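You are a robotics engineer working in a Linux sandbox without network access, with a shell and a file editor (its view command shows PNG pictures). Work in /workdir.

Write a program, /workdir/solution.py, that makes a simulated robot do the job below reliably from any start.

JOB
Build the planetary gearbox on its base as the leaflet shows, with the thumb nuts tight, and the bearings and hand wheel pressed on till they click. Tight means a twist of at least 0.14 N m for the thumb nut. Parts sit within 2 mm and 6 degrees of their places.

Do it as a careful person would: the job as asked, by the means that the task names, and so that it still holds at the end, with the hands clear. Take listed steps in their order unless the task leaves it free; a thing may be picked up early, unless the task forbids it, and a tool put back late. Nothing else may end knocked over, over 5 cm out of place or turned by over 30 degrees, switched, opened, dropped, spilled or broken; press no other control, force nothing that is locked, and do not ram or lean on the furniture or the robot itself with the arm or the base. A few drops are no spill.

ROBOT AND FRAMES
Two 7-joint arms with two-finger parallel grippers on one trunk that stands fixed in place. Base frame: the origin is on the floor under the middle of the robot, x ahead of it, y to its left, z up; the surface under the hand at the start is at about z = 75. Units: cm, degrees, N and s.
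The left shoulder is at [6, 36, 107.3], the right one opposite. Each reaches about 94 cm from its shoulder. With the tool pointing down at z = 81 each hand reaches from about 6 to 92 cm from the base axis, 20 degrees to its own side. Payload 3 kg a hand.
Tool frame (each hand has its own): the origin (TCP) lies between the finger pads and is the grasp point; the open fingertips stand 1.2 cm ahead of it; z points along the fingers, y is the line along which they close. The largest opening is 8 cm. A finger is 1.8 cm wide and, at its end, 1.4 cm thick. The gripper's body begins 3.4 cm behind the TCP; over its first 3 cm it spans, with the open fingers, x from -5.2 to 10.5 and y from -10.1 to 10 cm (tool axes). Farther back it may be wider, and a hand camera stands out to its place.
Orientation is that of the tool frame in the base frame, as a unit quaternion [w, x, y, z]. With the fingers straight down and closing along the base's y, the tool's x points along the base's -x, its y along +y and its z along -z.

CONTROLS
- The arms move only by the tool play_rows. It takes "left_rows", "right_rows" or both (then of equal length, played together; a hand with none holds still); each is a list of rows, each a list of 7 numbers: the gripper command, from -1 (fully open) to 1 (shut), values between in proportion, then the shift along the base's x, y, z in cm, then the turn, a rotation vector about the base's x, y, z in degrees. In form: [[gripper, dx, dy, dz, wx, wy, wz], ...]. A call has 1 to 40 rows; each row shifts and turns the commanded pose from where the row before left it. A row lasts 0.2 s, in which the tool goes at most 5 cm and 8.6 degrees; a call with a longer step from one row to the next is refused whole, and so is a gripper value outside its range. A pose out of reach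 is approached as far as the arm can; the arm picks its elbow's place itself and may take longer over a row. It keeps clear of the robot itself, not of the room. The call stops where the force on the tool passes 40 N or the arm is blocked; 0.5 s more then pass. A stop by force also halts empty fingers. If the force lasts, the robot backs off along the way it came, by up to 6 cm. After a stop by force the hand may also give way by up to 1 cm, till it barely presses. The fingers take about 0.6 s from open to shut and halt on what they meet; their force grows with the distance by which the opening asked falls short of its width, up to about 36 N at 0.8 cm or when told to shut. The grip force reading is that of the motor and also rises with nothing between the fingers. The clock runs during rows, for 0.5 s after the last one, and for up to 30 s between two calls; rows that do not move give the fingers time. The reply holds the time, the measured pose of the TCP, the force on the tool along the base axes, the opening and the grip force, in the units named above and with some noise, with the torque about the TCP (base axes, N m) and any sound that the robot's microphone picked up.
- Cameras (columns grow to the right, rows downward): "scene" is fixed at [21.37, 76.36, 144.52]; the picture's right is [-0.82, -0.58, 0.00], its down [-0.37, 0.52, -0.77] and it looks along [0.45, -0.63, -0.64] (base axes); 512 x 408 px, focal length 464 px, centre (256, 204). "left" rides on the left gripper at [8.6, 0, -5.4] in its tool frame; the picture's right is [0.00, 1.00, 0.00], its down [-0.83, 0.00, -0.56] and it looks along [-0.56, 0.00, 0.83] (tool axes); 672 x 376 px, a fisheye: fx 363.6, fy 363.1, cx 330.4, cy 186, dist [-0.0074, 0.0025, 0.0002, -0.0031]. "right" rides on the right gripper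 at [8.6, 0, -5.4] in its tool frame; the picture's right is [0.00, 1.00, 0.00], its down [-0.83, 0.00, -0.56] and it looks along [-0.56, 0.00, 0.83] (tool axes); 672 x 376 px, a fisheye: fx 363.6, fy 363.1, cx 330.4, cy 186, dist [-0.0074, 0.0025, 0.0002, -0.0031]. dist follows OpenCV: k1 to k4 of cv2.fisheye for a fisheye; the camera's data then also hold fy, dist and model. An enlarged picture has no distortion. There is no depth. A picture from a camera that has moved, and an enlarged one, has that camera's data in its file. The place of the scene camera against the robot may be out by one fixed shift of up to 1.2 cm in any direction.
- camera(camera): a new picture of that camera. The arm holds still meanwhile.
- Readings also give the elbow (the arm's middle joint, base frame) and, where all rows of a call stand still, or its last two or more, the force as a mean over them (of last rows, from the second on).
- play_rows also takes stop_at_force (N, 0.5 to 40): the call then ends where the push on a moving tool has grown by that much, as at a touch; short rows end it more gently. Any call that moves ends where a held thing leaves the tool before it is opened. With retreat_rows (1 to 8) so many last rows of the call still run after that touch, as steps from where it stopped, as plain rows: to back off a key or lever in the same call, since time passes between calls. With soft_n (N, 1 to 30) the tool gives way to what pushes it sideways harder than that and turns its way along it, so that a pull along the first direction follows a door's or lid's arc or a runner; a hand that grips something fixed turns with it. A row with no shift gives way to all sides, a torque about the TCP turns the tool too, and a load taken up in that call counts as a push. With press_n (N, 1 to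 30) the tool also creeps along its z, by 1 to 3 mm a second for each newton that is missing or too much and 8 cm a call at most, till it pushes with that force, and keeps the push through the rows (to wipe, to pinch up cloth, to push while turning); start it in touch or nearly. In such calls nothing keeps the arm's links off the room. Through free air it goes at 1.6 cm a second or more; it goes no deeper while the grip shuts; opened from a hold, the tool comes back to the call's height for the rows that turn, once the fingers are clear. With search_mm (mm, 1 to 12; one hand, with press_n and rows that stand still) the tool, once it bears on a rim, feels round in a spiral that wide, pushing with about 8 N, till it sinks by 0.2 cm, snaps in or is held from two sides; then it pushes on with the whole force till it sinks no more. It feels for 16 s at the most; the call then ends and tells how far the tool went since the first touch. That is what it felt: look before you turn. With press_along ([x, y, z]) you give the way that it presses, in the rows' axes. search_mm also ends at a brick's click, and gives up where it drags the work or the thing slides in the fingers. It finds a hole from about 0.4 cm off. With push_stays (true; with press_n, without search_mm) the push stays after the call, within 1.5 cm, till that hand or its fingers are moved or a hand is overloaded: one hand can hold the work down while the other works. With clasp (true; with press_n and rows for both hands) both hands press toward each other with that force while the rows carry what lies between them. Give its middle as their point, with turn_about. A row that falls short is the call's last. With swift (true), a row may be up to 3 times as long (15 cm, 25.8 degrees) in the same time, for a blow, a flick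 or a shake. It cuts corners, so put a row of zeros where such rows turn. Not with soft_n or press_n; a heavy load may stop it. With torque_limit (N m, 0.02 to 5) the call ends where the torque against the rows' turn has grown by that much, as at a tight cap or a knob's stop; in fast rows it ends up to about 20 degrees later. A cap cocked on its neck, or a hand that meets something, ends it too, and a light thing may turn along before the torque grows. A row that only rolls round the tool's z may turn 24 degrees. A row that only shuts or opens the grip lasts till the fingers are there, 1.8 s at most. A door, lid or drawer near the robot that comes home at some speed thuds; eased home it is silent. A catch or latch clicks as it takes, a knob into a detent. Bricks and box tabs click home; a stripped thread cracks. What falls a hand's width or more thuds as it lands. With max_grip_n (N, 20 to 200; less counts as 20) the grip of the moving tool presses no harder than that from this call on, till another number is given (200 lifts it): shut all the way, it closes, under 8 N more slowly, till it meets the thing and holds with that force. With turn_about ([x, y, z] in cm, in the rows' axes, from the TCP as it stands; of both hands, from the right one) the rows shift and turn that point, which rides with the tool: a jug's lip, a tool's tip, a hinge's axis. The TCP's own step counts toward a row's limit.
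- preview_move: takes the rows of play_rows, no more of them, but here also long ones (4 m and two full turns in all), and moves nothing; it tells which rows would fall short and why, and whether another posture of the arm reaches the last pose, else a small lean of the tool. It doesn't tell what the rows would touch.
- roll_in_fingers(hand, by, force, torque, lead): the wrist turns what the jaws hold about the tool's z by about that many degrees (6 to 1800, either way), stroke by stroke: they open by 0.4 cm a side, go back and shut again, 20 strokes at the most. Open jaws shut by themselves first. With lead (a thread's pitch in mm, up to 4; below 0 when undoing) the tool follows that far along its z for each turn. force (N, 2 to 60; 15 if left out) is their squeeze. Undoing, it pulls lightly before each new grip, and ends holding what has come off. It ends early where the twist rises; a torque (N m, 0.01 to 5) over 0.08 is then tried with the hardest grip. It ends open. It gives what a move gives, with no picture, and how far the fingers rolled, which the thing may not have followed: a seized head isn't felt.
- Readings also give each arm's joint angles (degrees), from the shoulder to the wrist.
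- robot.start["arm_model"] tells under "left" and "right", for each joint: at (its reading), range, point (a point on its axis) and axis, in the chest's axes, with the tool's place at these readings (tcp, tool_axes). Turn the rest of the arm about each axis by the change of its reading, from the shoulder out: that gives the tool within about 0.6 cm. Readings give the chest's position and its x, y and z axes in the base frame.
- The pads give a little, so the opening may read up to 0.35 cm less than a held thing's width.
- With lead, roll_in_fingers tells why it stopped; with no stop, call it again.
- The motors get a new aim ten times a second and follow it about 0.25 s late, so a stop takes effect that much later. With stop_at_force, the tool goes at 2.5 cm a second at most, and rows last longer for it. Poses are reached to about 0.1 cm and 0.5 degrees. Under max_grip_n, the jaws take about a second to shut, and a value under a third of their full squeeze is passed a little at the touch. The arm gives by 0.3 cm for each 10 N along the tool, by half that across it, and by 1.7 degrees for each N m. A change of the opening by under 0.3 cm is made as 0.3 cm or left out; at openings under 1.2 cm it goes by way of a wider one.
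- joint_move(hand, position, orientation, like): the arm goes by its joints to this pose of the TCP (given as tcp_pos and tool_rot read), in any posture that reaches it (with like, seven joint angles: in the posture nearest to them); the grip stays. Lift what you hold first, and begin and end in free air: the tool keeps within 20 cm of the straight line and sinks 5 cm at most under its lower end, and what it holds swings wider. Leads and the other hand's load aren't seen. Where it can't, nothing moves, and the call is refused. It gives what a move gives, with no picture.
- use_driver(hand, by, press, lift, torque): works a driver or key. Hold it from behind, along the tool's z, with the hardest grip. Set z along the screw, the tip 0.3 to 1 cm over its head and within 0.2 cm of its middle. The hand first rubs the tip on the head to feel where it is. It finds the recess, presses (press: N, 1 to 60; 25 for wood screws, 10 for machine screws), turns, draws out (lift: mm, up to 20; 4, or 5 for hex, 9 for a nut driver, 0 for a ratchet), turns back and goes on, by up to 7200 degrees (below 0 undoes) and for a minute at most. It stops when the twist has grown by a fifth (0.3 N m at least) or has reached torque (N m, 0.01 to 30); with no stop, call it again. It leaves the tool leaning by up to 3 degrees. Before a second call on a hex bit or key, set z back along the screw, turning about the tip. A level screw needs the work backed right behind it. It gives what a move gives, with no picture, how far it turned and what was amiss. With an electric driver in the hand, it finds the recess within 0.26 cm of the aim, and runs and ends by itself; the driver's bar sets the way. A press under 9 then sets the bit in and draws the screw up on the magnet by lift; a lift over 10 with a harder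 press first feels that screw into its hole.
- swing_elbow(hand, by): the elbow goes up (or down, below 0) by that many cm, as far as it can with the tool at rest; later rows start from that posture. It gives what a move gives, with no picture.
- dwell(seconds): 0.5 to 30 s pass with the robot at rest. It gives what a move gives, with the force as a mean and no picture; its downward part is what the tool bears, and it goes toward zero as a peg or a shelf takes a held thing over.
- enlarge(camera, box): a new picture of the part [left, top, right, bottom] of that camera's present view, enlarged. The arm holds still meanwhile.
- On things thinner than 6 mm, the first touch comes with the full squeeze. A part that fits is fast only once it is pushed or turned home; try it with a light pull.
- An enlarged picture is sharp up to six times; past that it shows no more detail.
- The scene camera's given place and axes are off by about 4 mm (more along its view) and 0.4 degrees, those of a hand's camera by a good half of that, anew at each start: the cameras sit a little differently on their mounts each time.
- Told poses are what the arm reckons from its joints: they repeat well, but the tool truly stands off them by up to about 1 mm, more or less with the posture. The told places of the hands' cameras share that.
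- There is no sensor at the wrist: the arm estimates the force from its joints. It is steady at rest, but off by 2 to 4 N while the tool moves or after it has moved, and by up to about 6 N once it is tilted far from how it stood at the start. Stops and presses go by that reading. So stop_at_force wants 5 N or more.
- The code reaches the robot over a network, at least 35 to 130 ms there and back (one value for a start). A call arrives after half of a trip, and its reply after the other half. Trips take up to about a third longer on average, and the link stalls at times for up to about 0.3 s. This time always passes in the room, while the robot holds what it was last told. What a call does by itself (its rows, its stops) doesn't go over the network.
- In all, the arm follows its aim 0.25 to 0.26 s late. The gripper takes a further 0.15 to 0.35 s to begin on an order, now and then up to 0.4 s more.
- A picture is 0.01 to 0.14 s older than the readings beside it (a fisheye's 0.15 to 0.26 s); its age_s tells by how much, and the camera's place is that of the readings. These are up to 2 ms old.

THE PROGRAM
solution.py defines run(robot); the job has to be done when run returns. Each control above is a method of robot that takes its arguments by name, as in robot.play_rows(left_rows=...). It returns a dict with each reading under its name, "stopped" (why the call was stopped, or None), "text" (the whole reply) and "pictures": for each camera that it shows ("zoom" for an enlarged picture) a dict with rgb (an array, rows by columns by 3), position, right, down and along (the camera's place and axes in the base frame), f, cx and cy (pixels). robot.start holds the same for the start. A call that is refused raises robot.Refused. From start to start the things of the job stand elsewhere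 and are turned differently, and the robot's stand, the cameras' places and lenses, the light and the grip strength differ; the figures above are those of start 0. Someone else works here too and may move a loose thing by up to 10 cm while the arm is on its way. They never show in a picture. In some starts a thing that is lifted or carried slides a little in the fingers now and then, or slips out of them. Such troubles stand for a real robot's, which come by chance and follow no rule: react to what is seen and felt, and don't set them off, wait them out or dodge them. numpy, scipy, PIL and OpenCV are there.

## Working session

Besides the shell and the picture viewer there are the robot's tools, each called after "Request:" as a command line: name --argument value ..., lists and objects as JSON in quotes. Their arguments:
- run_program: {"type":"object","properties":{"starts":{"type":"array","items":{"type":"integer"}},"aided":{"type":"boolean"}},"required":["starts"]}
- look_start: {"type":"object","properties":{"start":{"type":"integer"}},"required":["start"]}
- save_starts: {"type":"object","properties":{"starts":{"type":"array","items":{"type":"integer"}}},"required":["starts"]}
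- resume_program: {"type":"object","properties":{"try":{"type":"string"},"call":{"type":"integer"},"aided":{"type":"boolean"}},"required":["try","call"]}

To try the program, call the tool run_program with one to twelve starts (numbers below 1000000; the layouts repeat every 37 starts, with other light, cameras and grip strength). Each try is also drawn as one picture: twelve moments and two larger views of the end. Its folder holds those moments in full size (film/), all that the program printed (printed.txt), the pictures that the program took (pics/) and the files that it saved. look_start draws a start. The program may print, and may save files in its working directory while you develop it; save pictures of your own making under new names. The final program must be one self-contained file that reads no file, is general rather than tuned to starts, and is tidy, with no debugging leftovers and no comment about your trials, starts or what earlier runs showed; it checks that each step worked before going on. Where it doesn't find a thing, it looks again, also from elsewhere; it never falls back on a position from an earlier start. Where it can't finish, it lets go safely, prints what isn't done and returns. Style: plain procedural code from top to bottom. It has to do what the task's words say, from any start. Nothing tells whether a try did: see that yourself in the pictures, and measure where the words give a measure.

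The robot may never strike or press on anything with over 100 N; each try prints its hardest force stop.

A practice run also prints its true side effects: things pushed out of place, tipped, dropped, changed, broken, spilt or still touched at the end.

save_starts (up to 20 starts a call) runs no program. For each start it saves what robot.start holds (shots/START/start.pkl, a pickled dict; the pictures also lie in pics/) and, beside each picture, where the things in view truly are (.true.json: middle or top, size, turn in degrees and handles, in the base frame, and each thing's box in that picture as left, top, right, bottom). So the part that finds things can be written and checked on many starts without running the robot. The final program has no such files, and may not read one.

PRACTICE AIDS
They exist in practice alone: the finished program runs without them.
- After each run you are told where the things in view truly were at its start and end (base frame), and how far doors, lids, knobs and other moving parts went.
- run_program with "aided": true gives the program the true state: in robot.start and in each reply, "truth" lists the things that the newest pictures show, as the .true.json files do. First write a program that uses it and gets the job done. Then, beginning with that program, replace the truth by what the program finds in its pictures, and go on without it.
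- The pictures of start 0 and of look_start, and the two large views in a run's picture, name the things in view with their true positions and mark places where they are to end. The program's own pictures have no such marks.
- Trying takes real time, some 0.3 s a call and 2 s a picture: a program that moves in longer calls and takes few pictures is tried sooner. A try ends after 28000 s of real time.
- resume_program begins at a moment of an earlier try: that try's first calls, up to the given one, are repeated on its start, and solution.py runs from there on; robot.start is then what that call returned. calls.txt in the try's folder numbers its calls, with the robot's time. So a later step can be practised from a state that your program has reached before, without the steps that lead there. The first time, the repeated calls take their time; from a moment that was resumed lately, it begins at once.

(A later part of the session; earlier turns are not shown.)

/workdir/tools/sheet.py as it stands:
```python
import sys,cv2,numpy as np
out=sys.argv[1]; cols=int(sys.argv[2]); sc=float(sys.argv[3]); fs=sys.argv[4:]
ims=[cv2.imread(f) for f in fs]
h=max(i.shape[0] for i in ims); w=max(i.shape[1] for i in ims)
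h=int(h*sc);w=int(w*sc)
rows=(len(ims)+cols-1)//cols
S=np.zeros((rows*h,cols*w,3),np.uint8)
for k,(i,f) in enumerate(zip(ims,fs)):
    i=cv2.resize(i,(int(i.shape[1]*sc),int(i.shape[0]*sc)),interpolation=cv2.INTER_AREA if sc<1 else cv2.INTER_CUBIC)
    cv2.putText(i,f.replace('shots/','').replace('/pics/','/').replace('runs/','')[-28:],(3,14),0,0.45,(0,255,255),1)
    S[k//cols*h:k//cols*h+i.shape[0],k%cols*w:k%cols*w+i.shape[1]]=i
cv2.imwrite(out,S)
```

```bash
cd /workdir && awk '/STEP 7/{f=1} f' runs/028_start56/log.txt | head -90 | sed -E 's/  +/ /g; s/the force on the tool changed by as much.*//' | cut -c1-220
```

```text
=== call 350 STEP 7 upper carrier t 571.3 real 1194 cpu 148
pick left upper carrier [77.5 -1.67 75.4 ] yaw -130.3 tilt [0. 0.] s 0.95 -> [76.9 14. 79.6] turn=90 offset=0.26 height=0.46 lean=4 cost=0.2 take_yaw=-40.34 put_yaw=-42.66 rooms=[1.16, 0.44]
 located upper carrier [77.38 -1.59 75.37] yaw 98.8 tilt [ 0. -0.] s 0.65 [-0.12 0.08 -0.03] -131 dbg_0354
 located upper carrier [77.37 -1.62 75.37] yaw 95.3 tilt [ 0. -0.] s 0.62 [-0. -0.03 -0.01] -4 dbg_0359
 held upper carrier [77.44 -1.63 78.33] yaw 95.3 tilt [ 0. -0.] s 0.62 moved [0. 0. 0.] [0. 0. 0.] w 4.37 dbg_0365 
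 grip turn=200 offset=0.25 height=0.46 lean=4.6 cost=0.21 take_yaw=-61.16 put_yaw=67.34 rooms=[0.78, 0.43]
 base base [76.86 13.98 74.96] yaw 13.2 tilt [0. 0.] s 0.75 [-0.02 0. -0.02] dbg_0369 
 pla r 1.624 a 122.1 h 3.299 yaw -8.4 t 0.0 s 0.75 | pla r 1.642 a -117.2 h 3.322 yaw -9.6 t 0.0 s 0.84 | pla r 1.623 a 3.3 h 3.326 yaw -8.4 t 0.0 s 0.78 | sun r 0.066 a 50.5 h 3.343 yaw -144.7 t 0.0 s 0.79
 held upper carrier [76.95 13.78 85.25] yaw -161.7 tilt [ 0. -0.1] s 0.62 moved [0. 0. 0.] [0. 0. 0.] w 4.37 dbg_0370 
 base base [76.89 13.96 74.96] yaw 13.1 tilt [0. 0.] s 0.78 [ 0.03 -0.03 -0.01] dbg_0374 
 held upper carrier [76.85 14. 81.29] yaw -131.2 tilt [-0.1 0. ] s 0.62 moved [0. 0. 0.] [ 0. -0. 0.] w 4.37 dbg_0375 
 approach [ 0.057 -0.026 1.278] F [-1.8 0.4 1.5]
 held upper carrier [76.92 13.95 79.85] yaw -131.6 tilt [-0.1 0. ] s 0.62 moved [0. 0. 0.] [-0. 0. -0.] w 4.37 dbg_0386 
 [388] wiggled: p [76.81 13.57 81.49] err [ 0.06 -0.03 0.27] F [0.5, -0.5, 6.3] M [-0.31, -0.11, 0.15] w 4.37 t 636.2
 held upper carrier [76.94 13.93 79.85] yaw -131.6 tilt [-0.2 -0.1] s 0.62 moved [0. 0. 0.] [-0. 0. 0.] w 4.37 dbg_0390 
 [392] wiggled: p [76.85 13.53 81.51] err [ 0.1 -0.07 0.29] F [-1.7, 0.1, 5.5] M [-0.41, -0.49, 0.06] w 4.37 t 646.0
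 held upper carrier [77. 13.88 79.87] yaw -131.7 tilt [-0.6 0.2] s 0.62 moved [0. 0. 0.] [ 0. -0. 0.] w 4.37 dbg_0394 
 [396] wiggled: p [76.82 13.54 81.51] err [ 0.07 -0.06 0.29] F [-0.6, 0.0, 4.3] M [-0.23, -0.46, -0.08] w 4.37 t 655.1
 held upper carrier [76.96 13.9 79.86] yaw -131.6 tilt [-0.4 -0.1] s 0.62 moved [0. 0. 0.] [-0. 0. 0.] w 4.37 dbg_0398 
Setback: the upper carrier did not go in
=== call 398 BACKOFF t 655.9 real 1381 cpu 167
=== call 401 STEP 7 upper carrier t 662.8 real 1394 cpu 167
 base base [76.89 13.97 74.95] yaw 13.2 tilt [0. 0.] s 0.73 [ 0. 0.01 -0.01] dbg_0404 
 pla r 1.638 a 122.5 h 3.299 yaw -8.9 t 0.0 s 0.73 | pla r 1.631 a -115.4 h 3.324 yaw -10.1 t 0.0 s 0.75 | pla r 1.647 a 5.3 h 3.328 yaw -8.5 t 0.0 s 0.84 | sun r 0.060 a 99.5 h 3.343 yaw -142.7 t 0.0 s 0.80
 held upper carrier [76.97 13.89 84.96] yaw -161.6 tilt [ 0.5 -0.1] s 0.62 moved [0. 0. 0.] [ 0. -0. 0.] w 4.37 dbg_0405 
 base base [76.89 13.97 74.95] yaw 13.1 tilt [0. 0.] s 0.79 [0. 0. 0.] dbg_0409 
 held upper carrier [76.87 13.93 81.19] yaw -129.8 tilt [ 0.3 -0.4] s 0.62 moved [0. 0. 0.] [ 0. -0. -0.] w 4.37 dbg_0410 
 approach [ 0.018 -0.015 1.274] F [-1.5 0.7 2. ]
Setback: the upper carrier does not show clearly in the fingers
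=== call 416 BACKOFF t 688.2 real 1447 cpu 175
=== call 419 STEP 7 upper carrier t 693.1 real 1454 cpu 175
 base base [76.88 13.97 74.94] yaw 13.2 tilt [0. 0.] s 0.76 [-0.01 -0.01 -0.01] dbg_0422 
 pla r 1.664 a 122.8 h 3.299 yaw -7.6 t 0.0 s 0.74 | pla r 1.623 a -116.0 h 3.326 yaw -10.1 t 0.0 s 0.82 | pla r 1.635 a 6.0 h 3.328 yaw -12.1 t 0.0 s 0.81 | sun r 0.119 a 76.7 h 3.347 yaw -141.1 t 0.0 s 0.79
 held upper carrier [76.95 13.86 84.94] yaw -161.8 tilt [ 0.3 -0.1] s 0.62 moved [0. 0. 0.] [ 0. 0. -0.] w 4.37 dbg_0423 
 base base [76.9 13.98 74.96] yaw 13.1 tilt [0. 0.] s 0.78 [0.02 0.01 0.02] dbg_0427 
 held upper carrier [76.91 13.98 81.21] yaw -128.2 tilt [-0.3 -0.1] s 0.62 moved [0. 0. 0.] [ 0. -0. -0.] w 4.37 dbg_0428 
 approach [-0.034 0.023 1.201] F [-0.4 0.9 1.7]
 held upper carrier [76.96 13.98 79.84] yaw -128.1 tilt [-0.3 -0.2] s 0.62 moved [0. 0. 0.] [ 0. 0. -0.] w 4.37 dbg_0439 
 [441] wiggled: p [76.81 13.59 81.48] err [ 0.02 -0.02 0.26] F [-0.4, 1.1, 5.4] M [-0.38, -0.06, 0.05] w 4.37 t 729.4
 held upper carrier [76.93 13.97 79.84] yaw -128.0 tilt [-0.5 -0.3] s 0.62 moved [0. 0. 0.] [ 0. -0. 0.] w 4.37 dbg_0443 
 [445] wiggled: p [76.83 13.57 81.48] err [ 0.04 -0.04 0.26] F [0.6, -0.1, 4.3] M [-0.18, -0.12, -0.14] w 4.37 t 738.2
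 held upper carrier [76.94 13.94 79.84] yaw -127.9 tilt [-0.5 0. ] s 0.62 moved [0. 0. 0.] [ 0. -0. 0.] w 4.37 dbg_0447 
 [449] wiggled: p [76.83 13.6 81.48] err [ 0.04 -0.01 0.26] F [-0.5, 0.3, 5.4] M [-0.17, -0.23, -0.09] w 4.37 t 747.3
Setback: the upper carrier does not show clearly in the fingers
=== call 452 BACKOFF t 751.0 real 1604 cpu 188
=== call 455 STEP 7 upper carrier t 755.9 real 1613 cpu 188
 held upper carrier [73.46 29.78 77.1 ] yaw -129.8 tilt [ 0.5 -0.1] s 0.62 moved [0. 0. 0.] [0. 0. 0.] w 4.37 dbg_0459 
 set down upper carrier [73.56 29.72 75.4 ] yaw -130.2 tilt [ 0. -0.] s 0.00
pick left upper carrier [73.56 29.72 75.4 ] yaw -130.2 tilt [ 0. -0.] s 0.00 -> [76.9 14. 79.6] turn=140 offset=-0.15 height=0.4 lean=0 cost=0.13 take_yaw=9.76 put_yaw=12.04 rooms=[1.47, 0.47]
 located upper carrier [73.51 29.84 75.38] yaw -127.7 tilt [-0. -0.] s 0.68 [-0.04 0.11 -0.02] 3 dbg_0468
 located upper carrier [73.53 29.83 75.38] yaw -127.2 tilt [-0. -0.] s 0.63 [ 0.01 -0. 0. ] 1 dbg_0473
 held upper carrier [73.49 29.9 78.37] yaw -133.0 tilt [-0.4 0.3] s 0.56 moved [-0.05 0.08 0.02] [ 0.4 -0.4 5.8] w 4.37 dbg_0479 
 grip turn=140 offset=-0.15 height=0.4 lean=0 cost=0.13 take_yaw=12.27 put_yaw=12.04 rooms=[1.48, 0.47]
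 base base [76.86 13.95 74.98] yaw 13.0 tilt [0. 0.] s 0.79 [-0.04 -0.02 0.02] dbg_0483 
 pla r 1.662 a 124.2 h 3.299 yaw -11.3 t 0.0 s 0.78 | pla r 1.604 a -116.0 h 3.327 yaw -10.6 t 0.0 s 0.75 | pla r 1.623 a 6.6 h 3.327 yaw -10.1 t 0.0 s 0.85 | sun r 0.093 a 128.5 h 3.344 yaw -138.9 t 0.0 s 0.76
 held upper carrier [76.92 13.93 85.01] yaw -127.7 tilt [-0.1 0.3] s 0.56 moved [0. 0. 0.] [ 0. -0. 0.] w 4.37 dbg_0484 
 base base [76.88 13.95 75.01] yaw 13.1 tilt [0. 0.] s 0.79 [ 0.02 -0. 0.03] dbg_0488 
 held upper carrier [76.86 13.93 81.17] yaw -126.2 tilt [-0.9 0.6] s 0.59 moved [ 0.01 -0.03 0.02] [ 0.1 -0.2 0. ] w 4.37 dbg_0489 
 approach [-0.039 0.025 1.229] F [0.2 0.2 0.9]
 inserted [-0.024 0.028 -0.06 ] F [0.1 0.1 1.5]
 base base [76.88 13.95 74.99] yaw 13.0 tilt [0. 0.] s 0.79 [-0. 0. -0.02] dbg_0505 
 pla r 1.604 a -116.0 h 3.327 yaw -10.6 t 0.0 s 0.75 | pla r 1.623 a 6.6 h 3.327 yaw -10.1 t 0.0 s 0.85 | sun r 0.062 a 163.8 h 3.344 yaw -133.7 t 0.0 s 1.00 | upp r 0.029 a 69.2 h 4.562 yaw -136.6 t 0.7 s 0.56
 SEAT upper carrier r 0.025 a 95.7 h 4.578 yaw -134.7 tilt 0.4 s 0.56 high -0.02
=== call 505 STEP 8 spacer ring t 827.7 real 1717 cpu 200
pick left spacer ring [80.8 50.64 75.4 ] yaw -0.6 tilt [ 0. -0.] s 0.45 -> [76.9 14. 79.6] turn=0 offset=-0.3 height=0.25 lean=0 cost=0.02 take_yaw=-0.6 put_yaw=13.02 rooms=[0.46, 0.26]
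 located spacer ring [80.78 50.67 75.39] yaw -0.6 tilt [-0. -0.] s 0.97 [-0.02 0.02 -0. ] 0 dbg_0509
Setback: the spacer ring is not where it was
=== call 514 BACKOFF t 840.8 real 1729 cpu 201
=== call 517 STEP 8 spacer ring t 846.7 real 1732 cpu 201
stock True front 62.25 ['tray [ 76.75 -11.5 75. ] yaw 0.0 tilt [0. 0.] s 0.00', 'tray [77.5 40.25 75. ] yaw 0.0 tilt [0. 0.] s 0.00'] base [76.88 13.95 74.99] yaw 13.0 tilt [0. 0.] s 0.79
 cov 74.5,-23.8,75.4 0.93; rin 80.0,-11.5,75.4 0.89; han 75.3,-31.3,75.0 0.87; pla 70.9,2.0,75.4 0.85; bea 70.9,-16.0,75.4 0.75; pla 82.4,-18.5,75.4 0.74; pla 88.2,-16.3,75.0 0.65; inp 71.0,-11.5,75.4 0.62; thu 71.8,53.8
=== call 533 STEP 8 spacer ring t 868.1 real 1799 cpu 224
pick left spacer ring [76.15 46.19 75.4 ] yaw 7.0 tilt [-0. 0.] s 0.48 -> [76.9 14. 79.6] turn=0 offset=-0.3 height=0.25 lean=0 cost=0.02 take_yaw=7.02 put_yaw=13.02 rooms=[0.46, 0.26]
 located spacer ring [76.11 46.16 75.38] yaw 7.0 tilt [-0. -0.] s 0.96 [-0.04 -0.03 -0.02] -0 dbg_0538
 located spacer ring [76.12 46.17 75.38] yaw 7.0 tilt [-0. -0.] s 0.92 [ 0.01 0.01 -0. ] 0 dbg_0543
 held spacer ring [76.13 46.21 78.42] yaw 7.0 tilt [ 0.1 -0. ] s 0.85 moved [ 0.03 0.04 -0.01] [-0.1 0.1 -0. ] w 5.84 dbg_0549 
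 grip turn=0 offset=-0.3 height=0.25 lean=0 cost=0.02 take_yaw=7.01 put_yaw=13.02 rooms=[0.46, 0.26]
 base base [76.87 13.97 75.03] yaw 13.3 tilt [0. 0.] s 0.74 [-0.01 0.01 0.03] dbg_0553 
 pla r 1.604 a -116.0 h 3.327 yaw -10.6 t 0.0 s 0.75 | pla r 1.623 a 6.6 h 3.327 yaw -10.1 t 0.0 s 0.85 | sun r 0.062 a 163.8 h 3.344 yaw -133.7 t 0.0 s 1.00 | upp r 0.030 a 135.5 h 4.594 yaw -133.4 t 0.0 s 0.58
 held spacer ring [76.93 13.94 85.07] yaw 12.7 tilt [ 0.4 -0.2] s 0.78 moved [ 0.02 0.02 -0.03] [0.1 0. 0.1] w 5.84 dbg_0554 
 base base [76.86 13.99 75.02] yaw 13.2 tilt [0. 0.] s 0.81 [-0.02 0.03 -0. ] dbg_0558 
 held spacer ring [76.88 14.05 84.53] yaw 13.2 tilt [0.2 0.3] s 0.78 moved [-0.02 0.04 -0.01] [ 0. 0. -0.] w 5.84 dbg_0559 
 approach [4.000e-03 3.100e-02 4.551e+00] F [-1.2 0.3 0.6]
 inserted [0.042 0.001 0.011] F [0.2 0.8 1.6]
 base base [76.87 13.97 75.03] yaw 13.1 tilt [0. 0.] s 0.82 [ 0.01 -0.03 0. ] dbg_0575 
 pla r 1.623 a 6.6 h 3.327 yaw -10.1 t 0.0 s 0.85 | sun r 0.062 a 163.8 h 3.344 yaw -133.7 t 0.0 s 1.00 | upp r 0.030 a 135.5 h 4.594 yaw -133.4 t 0.0 s 0.58
 SEAT spacer ring r 0.039 a -27.4 h 4.540 yaw 0.2 tilt 0.4 s 0.70 high -0.01
=== call 575 STEP 9 planet t 948.3 real 1886 cpu 232
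pick left planet [70.91 2.01 75.4 ] yaw 29.9 tilt [-0. -0.] s 0.85 -> [76. 12.6 80.7] turn=30 offset=-0.3 height=0.55 lean=0 cost=0.17 take_yaw=-60.09 put_yaw=-90.13 rooms=[0.76, 0.52]
 located planet [70.96 2.12 75.4 ] yaw 30.0 tilt [-0. 0.] s 0.96 [ 0.06 0.11 -0. ] 0 dbg_0579
```

```bash
cd /workdir && F='s/  +/ /g; s/the force on the tool changed by as much.*//; s/tilt \[[^]]*\]//'; grep -B26 -m1 "ring gear did not go in" runs/028_start38/log.txt | sed -E "$F" | cut -c1-250;  grep -A14 -m1 "ring gear did not go in" runs/028_start38/log.txt | sed -E "$F" | cut -c1-250; echo ======; grep -n -E "STEP|Setback" runs/028_start49/log.txt | sed -n 8,40p | cut -c1-70
```

```text
 approach [-0.02 0.019 1.263] F [-0.1 -1.8 1.1]
 inserted [-0.043 -0.034 -0.006] F [-0.4 -1.9 0.9]
 base base [73.54 3.8 74.97] yaw -3.9  s 0.74 [-0.01 -0.02 -0.01] dbg_0547 
 upp r 0.157 a 169.1 h 4.628 yaw -6.2 t 0.0 s 0.70 | pla r 1.491 a -8.8 h 5.621 yaw 15.6 t 0.0 s 0.89 | pla r 1.692 a 114.9 h 5.610 yaw 16.5 t 0.0 s 0.90 | pla r 1.713 a -133.4 h 5.632 yaw 16.3 t 0.3 s 0.84
 SEAT planet r 1.681 a -132.7 h 5.591 yaw 16.1 tilt 0.1 s 0.82 high -0.02
=== call 547 STEP 12 ring gear t 816.0 real 1650 cpu 181
pick right ring gear [ 74.91 -21.47 75.4 ] yaw -0.1  s 0.87 -> [73.5 3.8 80.6] turn=0 offset=-0.3 height=0.3 lean=0 cost=0.02 take_yaw=-0.07 put_yaw=-3.9 rooms=[0.46, 0.29]
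 located ring gear [ 74.94 -21.46 75.37] yaw -0.1  s 0.95 [ 0.03 0. -0.03] -0 dbg_0553
 located ring gear [ 74.98 -21.47 75.38] yaw -0.1  s 0.94 [ 0.03 -0. 0. ] -0 dbg_0558
 held ring gear [ 74.99 -21.48 78.35] yaw 0.0  s 0.89 moved [ 0. -0.02 0. ] [-0.2 0.1 -0.1] w 5.84 dbg_0564 
 grip turn=0 offset=-0.3 height=0.3 lean=0 cost=0.02 take_yaw=-0.08 put_yaw=-3.9 rooms=[0.46, 0.29]
 base base [73.49 3.78 74.95] yaw -3.9  s 0.85 [-0.04 -0.02 -0.02] dbg_0568 
 upp r 0.173 a 169.5 h 4.625 yaw -9.6 t 0.0 s 0.85 | pla r 1.491 a -8.8 h 5.621 yaw 15.6 t 0.0 s 0.89 | pla r 1.683 a 114.8 h 5.610 yaw 16.4 t 0.0 s 0.89 | pla r 1.696 a -132.9 h 5.610 yaw 16.2 t 0.0 s 0.85
 held ring gear [73.48 3.85 85.06] yaw -3.9  s 0.94 moved [ 0.04 0.03 -0.03] [ 0.1 -0. 0.1] w 5.84 dbg_0569 
 base base [73.51 3.79 74.93] yaw -3.8  s 0.86 [ 0.01 0.01 -0.02] dbg_0573 
 held ring gear [73.57 3.8 84.46] yaw -3.8  s 0.93 moved [-0.02 0. 0.03] [-0. 0.1 -0. ] w 5.84 dbg_0574 
 approach [ 9.000e-03 -2.000e-03 3.375e+00] F [ 1.8 -0.8 -0.2]
 [584] >> stopped in row 22 (right hand): 
 [584] play: p [73.83 3.81 83.2 ] err [0.02 0.05 1.09] F [2.0, -1.8, 1.1] M [0.04, 0.22, 0.15] w 5.84 t 866.7
 held ring gear [73.53 3.79 81.69] yaw -3.9  s 0.90 moved [-0. -0.03 -0.02] [0.1 0. 0. ] w 5.84 dbg_0586 
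 [588] wiggled: p [73.8 3.74 83.03] err [-0.01 -0.06 0.13] F [1.4, -2.0, 3.8] M [0.09, 0.2, 0.07] w 5.84 t 874.6
 held ring gear [73.45 3.76 81.43] yaw -3.9  s 0.91 moved [ 0.07 0.01 -0.02] [-0.1 4.3 -0. ] w 5.84 dbg_0590 
 [592] wiggled: p [73.82 3.76 82.92] err [-0.06 -0.02 0.3 ] F [-1.4, -1.3, 6.6] M [-0.11, 0.36, -0.04] w 5.84 t 884.4
 held ring gear [73.45 3.76 81.43] yaw -3.9  s 0.89 moved [ 0. -0. -0.01] [ 0.1 0. -0.1] w 5.84 dbg_0594 
 [596] wiggled: p [73.86 3.81 82.92] err [-0.02 0.03 0.31] F [-3.6, -2.2, 8.4] M [-0.21, 0.19, -0.01] w 5.84 t 893.7
 held ring gear [73.51 3.82 81.43] yaw -4.0  s 0.90 moved [-0.03 -0.02 0.03] [0.1 0.2 0.2] w 5.84 dbg_0598 
Setback: the ring gear did not go in
Setback: the ring gear did not go in
=== call 598 BACKOFF t 895.7 real 1923 cpu 187
=== call 601 STEP 12 ring gear t 900.3 real 1956 cpu 187
 base base [73.45 3.77 74.92] yaw -3.8  s 0.85 [-0.06 -0.02 -0.01] dbg_0604 
 upp r 0.173 a 169.5 h 4.625 yaw -13.9 t 0.0 s 0.85 | pla r 1.491 a -8.8 h 5.621 yaw 15.6 t 0.0 s 0.89 | pla r 1.713 a 106.3 h 5.610 yaw -15.1 t 0.0 s 0.93 | pla r 1.696 a -132.9 h 5.610 yaw 16.2 t 0.0 s 0.85
 held ring gear [73.5 3.75 84.1 ] yaw -3.9  s 0.92 moved [-0.01 0.01 -0.01] [ 0.1 -0.3 -0. ] w 5.84 dbg_0605 
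 base base [73.43 3.76 74.94] yaw -3.8  s 0.88 [-0.01 -0.01 0.02] dbg_0609 
 held ring gear [73.48 3.74 84.37] yaw -4.0  s 0.91 moved [ 0.03 -0.01 -0.03] [-0.1 -0.1 -0. ] w 5.84 dbg_0610 
 approach [0.012 0.004 3.524] F [ 1.5 -1.2 0. ]
 held ring gear [73.41 3.78 80.92] yaw -3.7  s 0.88 moved [0.02 0.02 0.02] [-0. -0.2 0. ] w 5.84 dbg_0615 
 [617] wiggled: p [73.76 3.77 82.28] err [-0.05 0.02 0.17] F [-0.7, 1.0, 1.0] M [-0.16, -0.09, 0.08] w 5.84 t 926.8
 held ring gear [73.45 3.75 80.8 ] yaw -3.9  s 0.86 moved [-0.06 -0.04 -0.03] [-0. -1.6 -0.1] w 5.84 dbg_0619 
 [621] wiggled: p [73.71 3.73 82.17] err [-0.05 -0.06 0.12] F [1.3, 1.1, 2.0] M [-0.2, -0.06, 0.2] w 5.84 t 934.1
 inserted [-0.037 -0.054 0.115] F [1.3 1.2 1.9]
 base base [73.44 3.74 74.92] yaw -3.8  s 0.74 [ 0.01 -0.02 -0.01] dbg_0628 
======
34:=== call 109 STEP 1 output carrier t 221.3 real 751 cpu 111
49:=== call 149 STEP 2 planet t 281.4 real 852 cpu 118
65:=== call 184 STEP 3 planet t 326.2 real 915 cpu 122
81:=== call 225 STEP 4 planet t 380.9 real 984 cpu 127
99:=== call 270 STEP 5 ring gear t 444.8 real 1071 cpu 133
120:Setback: the ring gear did not go in
122:=== call 322 STEP 5 ring gear t 526.7 real 1228 cpu 138
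137:=== call 349 STEP 6 sun gear t 567.4 real 1320 cpu 144
153:=== call 387 STEP 7 upper carrier t 621.9 real 1412 cpu 157
169:=== call 422 STEP 8 spacer ring t 678.2 real 1489 cpu 163
185:=== call 463 STEP 9 planet t 730.7 real 1564 cpu 168
201:=== call 504 STEP 10 planet t 783.1 real 1633 cpu 171
217:=== call 539 STEP 11 planet t 825.7 real 1692 cpu 175
240:=== call 609 STEP 12 ring gear t 924.4 real 1808 cpu 183
249:Setback: there is no room for the fingers on the gearbox
251:=== call 634 STEP 12 ring gear t 963.3 real 1856 cpu 188
272:Setback: the ring gear did not go in
274:=== call 696 STEP 12 ring gear t 1061.1 real 2112 cpu 199
288:Setback: the ring gear did not go in
290:=== call 725 STEP 12 ring gear t 1106.1 real 2265 cpu 203
308:=== call 763 STEP 13 input gear t 1159.6 real 2446 cpu 207
324:=== call 804 STEP 14 cover t 1210.1 real 2527 cpu 211
333:Setback: there is no room for the fingers on the gearbox
335:=== call 828 STEP 14 cover t 1248.2 real 2578 cpu 217
343:Setback: the cover slipped out of the fingers
345:=== call 856 STEP 14 cover t 1293.3 real 2624 cpu 219
346:=== call 856 STEP 14 cover t 1293.3 real 2624 cpu 219
356:Setback: the cover does not sit at its place
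358:=== call 868 STEP 14 cover t 1322.7 real 2657 cpu 228
361:=== call 886 STEP 14 cover t 1346.7 real 2694 cpu 241
380:=== call 930 STEP 15 bearing t 1419.4 real 2819 cpu 246
393:=== call 968 STEP 15 bearing t 1470.6 real 2897 cpu 249
408:=== call 991 STEP 16 thumb nut t 1501.3 real 2976 cpu 252
```

```bash
cd /workdir && F='s/  +/ /g; s/the force on the tool changed by as much.*//'; sed -n '95,136p;236,307p;324,334p' runs/028_start49/log.txt | grep -v -E "located|>>|^  base" | sed -E "$F" | cut -c1-215
```

```text
 inserted [ 0.066 -0.012 -0.124] F [-1.2 -0.8 2. ]
 out r 0.025 a -166.8 h 1.406 yaw 3.2 t 0.0 s 0.96 | pla r 1.617 a 121.6 h 3.311 yaw -13.0 t 0.0 s 0.91 | pla r 1.642 a -119.8 h 3.318 yaw -19.4 t 0.0 s 0.85 | pla r 1.516 a 2.2 h 3.233 yaw -13.9 t 3.0 s 0.91
 SEAT planet r 1.561 a 2.1 h 3.237 yaw -14.5 tilt 0.4 s 0.94 high -0.09
=== call 270 STEP 5 ring gear t 444.8 real 1071 cpu 133
pick left ring gear [73.7 36.4 75.4] yaw 117.2 tilt [ 0. -0.] s 0.78 -> [73.5 10.3 78.4] turn=0 offset=-0.56 height=0.36 lean=-4 cost=0.15 take_yaw=-2.77 put_yaw=-38.43 rooms=[0.72, 0.33]
 held ring gear [73.58 36.33 78.36] yaw 117.3 tilt [0. 0.] s 0.88 moved [-0. -0.06 0.02] [0. 0. 0.] w 5.83 dbg_0285 
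 grip turn=0 offset=-0.57 height=0.34 lean=-2.8 cost=0.13 take_yaw=-2.75 put_yaw=-38.43 rooms=[0.73, 0.33]
 out r 0.019 a -179.8 h 1.403 yaw 3.3 t 0.0 s 0.95 | pla r 1.629 a 121.4 h 3.312 yaw -13.2 t 0.0 s 0.83 | pla r 1.645 a -120.0 h 3.311 yaw -19.6 t 0.0 s 0.94 | pla r 1.593 a 0.6 h 3.323 yaw -14.6 t 0.0 s 0.93
 held ring gear [73.55 10.22 85.4 ] yaw 81.5 tilt [ 0. -0.] s 0.87 moved [-0.06 -0.03 -0.01] [-0.1 0. 0.1] w 5.83 dbg_0290 
 held ring gear [73.54 10.23 84.59] yaw 81.6 tilt [ 0. -0.1] s 0.89 moved [ 0.04 -0. -0.03] [-0. 0. -0.] w 5.83 dbg_0295 
 approach [0.051 0.043 5.691] F [ 0.3 -1.8 1. ]
 [305] play: p [74.1 9.97 80.96] err [0.03 0.01 1.07] F [0.3, -0.6, 1.7] M [0.17, 0.05, 0.2] w 5.83 t 492.9
 held ring gear [73.57 10.27 79.45] yaw 81.7 tilt [ 0. -0.3] s 0.89 moved [-0.01 -0.01 0.03] [-0.1 -0. -0.1] w 5.83 dbg_0307 
 [309] wiggled: p [74.09 9.99 80.85] err [0.03 0.02 0.2 ] F [-0.5, 1.3, 6.8] M [0.15, 0.19, 0.21] w 5.83 t 500.9
 held ring gear [73.54 10.31 79.25] yaw 81.7 tilt [ 2.2 -3. ] s 0.86 moved [ 0.03 -0. -0. ] [-0. 3.1 -0.1] w 5.83 dbg_0311 
 [313] wiggled: p [74.1 9.97 80.75] err [0.01 0.01 0.3 ] F [-1.2, 0.2, 7.4] M [0.19, 0.18, 0.17] w 5.83 t 510.5
 held ring gear [73.54 10.28 79.26] yaw 81.7 tilt [ 2.7 -3.1] s 0.86 moved [-0. -0.01 -0.03] [-0.1 0.6 -0. ] w 5.83 dbg_0315 
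 [317] wiggled: p [74.1 9.89 80.72] err [ 0.01 -0.08 0.3 ] F [0.6, -0.7, 9.1] M [0.09, 0.22, 0.17] w 5.83 t 519.6
 held ring gear [73.56 10.28 79.25] yaw 81.9 tilt [ 2.6 -3.6] s 0.88 moved [ 0.04 0.06 -0. ] [-0.1 0.3 -0.2] w 5.83 dbg_0319 
Setback: the ring gear did not go in
=== call 319 BACKOFF t 521.6 real 1215 cpu 138
=== call 322 STEP 5 ring gear t 526.7 real 1228 cpu 138
 out r 0.008 a -136.3 h 1.403 yaw 4.8 t 0.0 s 0.94 | pla r 1.628 a 121.5 h 3.312 yaw -12.8 t 0.0 s 0.72 | pla r 1.604 a -117.6 h 3.303 yaw -17.8 t 0.0 s 0.90 | pla r 1.627 a 2.3 h 3.319 yaw 2.5 t 0.0 s 0.95
 held ring gear [73.51 10.33 84.52] yaw 81.5 tilt [ 3. -2.5] s 0.91 moved [-0. -0.01 0. ] [-0.2 -0.2 -0.1] w 5.83 dbg_0326 
 held ring gear [73.38 10.35 84.49] yaw 82.0 tilt [ 2.6 -2.8] s 0.89 moved [ 0.03 -0.03 -0.01] [ 0.1 -0.1 0.1] w 5.83 dbg_0331 
 approach [-5.000e-03 -4.000e-03 5.818e+00] F [0.7 0.1 0.9]
 [338] play: p [74.05 10.05 80.61] err [0.01 0.03 0.77] F [-0.2, -0.8, 1.9] M [0.07, -0.02, 0.14] w 5.83 t 550.3
 held ring gear [73.49 10.4 79.22] yaw 82.1 tilt [ 1.7 -2.6] s 0.87 moved [-0.04 0.02 -0.01] [-0.1 -1. -0.3] w 5.83 dbg_0340 
 [342] wiggled: p [74. 9.99 80.32] err [ 0. -0.04 -0.04] F [2.5, 2.0, 2.0] M [0.09, 0.26, 0.23] w 5.83 t 558.3
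 inserted [ 0.017 -0.05 0.094] F [0.9 1.2 5.1]
 out r 0.007 a 1.7 h 1.402 yaw 6.8 t 0.0 s 0.83 | pla r 1.610 a 123.5 h 3.310 yaw -6.7 t 0.0 s 0.93 | pla r 1.605 a -115.2 h 3.301 yaw -10.5 t 0.0 s 0.90 | pla r 1.616 a 3.0 h 3.319 yaw -6.2 t 0.0 s 0.94
 SEAT ring gear r 0.027 a 49.7 h 3.347 yaw -0.1 tilt 0.3 s 0.91 high -0.00
 inserted [ 0.003 -0.015 -0.018] F [1.5 1. 2.9]
 upp r 0.153 a 146.6 h 4.588 yaw 1.8 t 0.0 s 0.75 | pla r 1.470 a 8.3 h 5.605 yaw -11.0 t 0.0 s 0.93 | pla r 1.727 a 128.8 h 5.606 yaw -10.9 t 0.0 s 0.95 | pla r 1.655 a -118.7 h 5.621 yaw -12.6 t 2.0 s 0.90
 SEAT planet r 1.570 a -120.9 h 5.518 yaw -12.6 tilt 0.4 s 0.95 high -0.09
=== call 609 STEP 12 ring gear t 924.4 real 1808 cpu 183
pick right ring gear [ 75.15 -16.64 75.4 ] yaw -0.2 tilt [-0. 0.] s 0.90 -> [73.5 10.3 80.7] turn=60 offset=0.38 height=0.4 lean=7 cost=0.16 take_yaw=59.8 put_yaw=22.03 rooms=[0.57, 0.29]
 held ring gear [ 75.14 -16.55 78.41] yaw -0.2 tilt [-0.1 0.1] s 0.80 moved [ 0.04 -0.09 -0. ] [0.2 0. 0.1] w 5.83 dbg_0626 
 grip turn=60 offset=0.4 height=0.37 lean=4.9 cost=0.12 take_yaw=59.86 put_yaw=22.03 rooms=[0.58, 0.29]
 upp r 0.153 a 161.4 h 4.587 yaw 2.4 t 0.0 s 0.64 | pla r 1.478 a 8.3 h 5.607 yaw -11.2 t 0.0 s 0.88 | pla r 1.732 a 128.9 h 5.605 yaw -10.6 t 0.0 s 0.83 | pla r 1.520 a -116.6 h 5.610 yaw -19.7 t 0.0 s 0.75
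 held ring gear [73.36 10.64 85.52] yaw -3.0 tilt [-0.5 -0.2] s 0.81 moved [-0.02 0.05 0.02] [-0. 0. -0.] w 5.83 dbg_0631 
Setback: there is no room for the fingers on the gearbox
=== call 631 BACKOFF t 957.2 real 1852 cpu 188
=== call 634 STEP 12 ring gear t 963.3 real 1856 cpu 188
 held ring gear [63.75 5.93 77.03] yaw -40.3 tilt [-0.3 -0.1] s 0.84 moved [-0.02 0.02 -0.02] [-0.2 -0.1 0.1] w 5.83 dbg_0638 
 set down ring gear [63.69 6.06 75. ] yaw -39.8 tilt [ 0. -0.] s 0.00
pick left ring gear [63.69 6.06 75. ] yaw -39.8 tilt [ 0. -0.] s 0.00 -> [73.7 10.3 80.7] turn=60 offset=0.3 height=0.3 lean=0 cost=0.02 take_yaw=20.22 put_yaw=21.8 rooms=[0.48, 0.29]
 held ring gear [63.5 6.05 77.97] yaw -39.6 tilt [-0.1 -0.2] s 0.86 moved [-0.05 -0.04 -0.03] [-0.1 -0.3 0. ] w 5.83 dbg_0660 
 grip turn=60 offset=0.3 height=0.3 lean=0 cost=0.02 take_yaw=20.41 put_yaw=21.8 rooms=[0.48, 0.29]
 upp r 0.191 a 173.2 h 4.587 yaw 10.2 t 0.0 s 0.63 | pla r 1.487 a 8.7 h 5.605 yaw -11.4 t 0.0 s 0.73 | pla r 1.730 a 128.5 h 5.604 yaw -10.4 t 0.0 s 0.72 | pla r 1.520 a -116.6 h 5.610 yaw -19.7 t 0.0 s 0.75
 held ring gear [73.52 10.52 84.5 ] yaw -2.8 tilt [-0.4 0. ] s 0.82 moved [0.02 0.05 0.62] [-0.1 0.4 -0.1] w 5.8 dbg_0665 SLID
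 held ring gear [73.52 10.33 84.54] yaw -38.1 tilt [0. 0.] s 0.88 moved [-0.04 -0.03 -0. ] [-0.2 0. 0. ] w 5.8 dbg_0670 
 approach [-0.01 0.035 3.412] F [ 0.1 -0.1 2. ]
 held ring gear [73.52 10.36 80.7 ] yaw -38.1 tilt [-0.1 -0. ] s 0.83 moved [ 0.02 -0.01 -0.02] [-0. -0.2 0. ] w 5.8 dbg_0681 
 [683] wiggled: p [73.16 10.21 82.82] err [-0.01 -0.05 0.18] F [-1.8, 1.3, 8.3] M [-0.05, 0.21, 0.23] w 5.8 t 1040.9
 held ring gear [73.52 10.32 80.7 ] yaw -38.1 tilt [-0.1 0. ] s 0.84 moved [-0.01 0. 0.01] [-0. 0.2 -0.1] w 5.8 dbg_0685 
 [687] wiggled: p [73.16 10.21 82.8 ] err [-0. -0.05 0.15] F [-2.9, 1.6, 6.3] M [-0.05, 0.21, 0.25] w 5.8 t 1048.2
 held ring gear [73.51 10.31 80.69] yaw -38.1 tilt [-0.1 0. ] s 0.85 moved [ 0.02 -0.01 -0.01] [-0. 0.1 0.1] w 5.8 dbg_0689 
 [691] wiggled: p [73.21 10.19 82.8 ] err [ 0.03 -0.08 0.16] F [0.2, -0.9, 5.6] M [0.07, 0.25, 0.2] w 5.8 t 1055.5
 held ring gear [73.55 10.28 80.69] yaw -38.1 tilt [-0.1 0. ] s 0.87 moved [ 0. -0.01 0. ] [ 0.1 -0.2 -0. ] w 5.8 dbg_0693 
Setback: the ring gear did not go in
=== call 693 BACKOFF t 1056.3 real 2095 cpu 199
=== call 696 STEP 12 ring gear t 1061.1 real 2112 cpu 199
 upp r 0.094 a 147.0 h 4.586 yaw 5.3 t 0.0 s 0.76 | pla r 1.551 a 7.2 h 5.603 yaw -14.0 t 0.0 s 0.90 | pla r 1.682 a 127.4 h 5.601 yaw -12.8 t 0.0 s 0.95 | pla r 1.596 a -116.1 h 5.609 yaw -10.3 t 0.0 s 0.88
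 held ring gear [73.53 10.13 84.6 ] yaw -73.2 tilt [-0.2 -0.1] s 0.89 moved [-0.02 -0.01 0.01] [ 0.1 -0.2 0.1] w 5.8 dbg_0700 
 held ring gear [73.46 10.36 84.56] yaw -38.2 tilt [-0.1 0.1] s 0.88 moved [ 0.03 0.01 -0.01] [-0.1 0.1 -0.1] w 5.8 dbg_0705 
 approach [-2.000e-03 7.000e-03 3.444e+00] F [ 0.5 -0.6 1.2]
 held ring gear [73.55 10.33 80.7 ] yaw -38.2 tilt [-0.1 0. ] s 0.85 moved [-0.03 0.02 -0. ] [ 0. -0. 0.1] w 5.8 dbg_0710 
 [712] wiggled: p [73.18 10.19 82.8 ] err [ 0. -0.02 0.17] F [-2.4, 0.3, 7.7] M [0.0, 0.18, 0.21] w 5.8 t 1085.8
 held ring gear [73.55 10.33 80.7 ] yaw -38.3 tilt [-0.1 -0. ] s 0.85 moved [-0.01 0.01 -0.01] [-0.1 0.2 -0.1] w 5.8 dbg_0714 
 [716] wiggled: p [73.18 10.17 82.8 ] err [ 0. -0.03 0.18] F [-2.3, 0.7, 7.4] M [-0.1, 0.23, 0.28] w 5.8 t 1093.2
 held ring gear [73.52 10.28 80.7 ] yaw -38.2 tilt [-0.1 -0. ] s 0.84 moved [ 0.03 -0. -0. ] [ 0. -0.1 0.1] w 5.8 dbg_0718 
 [720] wiggled: p [73.21 10.17 82.79] err [ 0.01 -0.04 0.17] F [-2.9, 0.6, 6.9] M [-0.02, 0.11, 0.08] w 5.8 t 1100.5
 held ring gear [73.58 10.26 80.69] yaw -38.1 tilt [0. 0.1] s 0.88 moved [-0.02 -0.04 -0. ] [ 0.1 -0. -0.1] w 5.8 dbg_0722 
Setback: the ring gear did not go in
=== call 722 BACKOFF t 1101.3 real 2255 cpu 203
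=== call 725 STEP 12 ring gear t 1106.1 real 2265 cpu 203
 upp r 0.085 a 149.1 h 4.586 yaw 6.5 t 0.0 s 0.70 | pla r 1.549 a 7.1 h 5.604 yaw -14.1 t 0.0 s 0.90 | pla r 1.670 a 127.0 h 5.600 yaw -13.9 t 0.0 s 0.84 | pla r 1.601 a -116.0 h 5.608 yaw -9.5 t 0.0 s 0.94
 held ring gear [73.51 10.11 84.64] yaw -72.8 tilt [-0.1 0. ] s 0.90 moved [-0.02 -0.03 0.01] [-0.1 -0.3 0. ] w 5.8 dbg_0729 
 held ring gear [73.53 10.33 84.5 ] yaw -38.1 tilt [-0.2 -0.2] s 0.89 moved [ 0.03 0.06 -0.02] [-0. 0.1 0. ] w 5.8 dbg_0734 
 approach [ 3.000e-03 -4.100e-02 3.407e+00] F [0.9 0.4 0.9]
 held ring gear [73.59 10.24 80.71] yaw -38.1 tilt [-0. 0.3] s 0.84 moved [ 0.01 -0.04 0.02] [0.1 0.1 0.1] w 5.8 dbg_0745 
 [747] wiggled: p [73.19 10.16 82.81] err [-0.05 -0.06 0.16] F [-0.8, 1.4, 2.7] M [-0.13, 0.02, 0.12] w 5.8 t 1136.2
 held ring gear [73.54 10.26 80.71] yaw -38.3 tilt [-0.2 0.1] s 0.83 moved [-0.01 0.03 -0.01] [-0.1 -0.2 -0.1] w 5.8 dbg_0749 
 [751] wiggled: p [73.19 10.15 82.81] err [-0.05 -0.04 0.17] F [-0.1, 0.5, 2.9] M [-0.09, 0.1, 0.11] w 5.8 t 1143.5
 held ring gear [73.56 10.22 80.7 ] yaw -38.2 tilt [-0.1 -0. ] s 0.81 moved [ 0. -0.04 0. ] [0.1 0.1 0. ] w 5.8 dbg_0753 
 [755] wiggled: p [73.2 10.16 82.81] err [-0.03 -0.07 0.16] F [0.6, -1.1, 1.1] M [0.06, 0.2, 0.02] w 5.8 t 1150.8
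 held ring gear [73.55 10.26 80.68] yaw -38.3 tilt [-0.2 0.1] s 0.83 moved [-0.01 0.03 0.02] [ 0. -0.2 -0. ] w 5.8 dbg_0757 
 inserted [-0.048 -0.047 0.14 ] F [ 0.5 -1.2 1. ]
 pla r 1.542 a 6.5 h 5.604 yaw -14.1 t 0.0 s 0.85 | pla r 1.671 a 126.5 h 5.604 yaw -15.1 t 0.0 s 0.85 | pla r 1.603 a -116.1 h 5.610 yaw -8.6 t 0.0 s 0.83
 SEAT ring gear r 0.037 a 142.4 h 5.679 yaw -0.5 tilt 0.2 s 0.89 high 0.01
=== call 804 STEP 14 cover t 1210.1 real 2527 cpu 211
pick right cover [ 77.65 -26.37 75.4 ] yaw 62.7 tilt [-0. 0.] s 0.91 -> [73.5 10.3 81.9] turn=60 offset=0.38 height=0.3 lean=7 cost=0.16 take_yaw=2.68 put_yaw=22.17 rooms=[0.57, 0.21]
 held cover [ 77.64 -26.32 78.4 ] yaw 62.6 tilt [-0.1 0. ] s 0.81 moved [ 0.03 0.01 -0. ] [ 0. -0.1 0.1] w 5.86 dbg_0821 
 grip turn=60 offset=0.4 height=0.27 lean=4.9 cost=0.12 take_yaw=2.67 put_yaw=22.17 rooms=[0.58, 0.21]
 pla r 1.566 a 6.6 h 5.604 yaw -14.1 t 0.0 s 0.82 | pla r 1.674 a 125.8 h 5.603 yaw -13.2 t 0.0 s 0.91 | pla r 1.619 a -115.5 h 5.610 yaw -11.9 t 0.0 s 0.78 | inp r 0.022 a 91.6 h 5.600 yaw -15.2 t 0.0 s 0.93
 held cover [73.37 10.47 86.38] yaw 117.2 tilt [-0.3 0.4] s 0.77 moved [ 0.03 -0.07 -0.01] [ 0.3 0.3 -0.1] w 5.86 dbg_0826 
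Setback: there is no room for the fingers on the gearbox
=== call 826 BACKOFF t 1241.5 real 2572 cpu 217
```

```bash
cd /workdir && python3 tools/sheet.py tmp/s.png 3 0.8 runs/028_start38/dbg_0568.jpg runs/028_start38/dbg_0590.jpg runs/028_start38/dbg_0604.jpg runs/028_start56/dbg_0354.jpg runs/028_start56/dbg_0386.jpg runs/028_start56/dbg_0575.jpg
```

```text
(no output)
```

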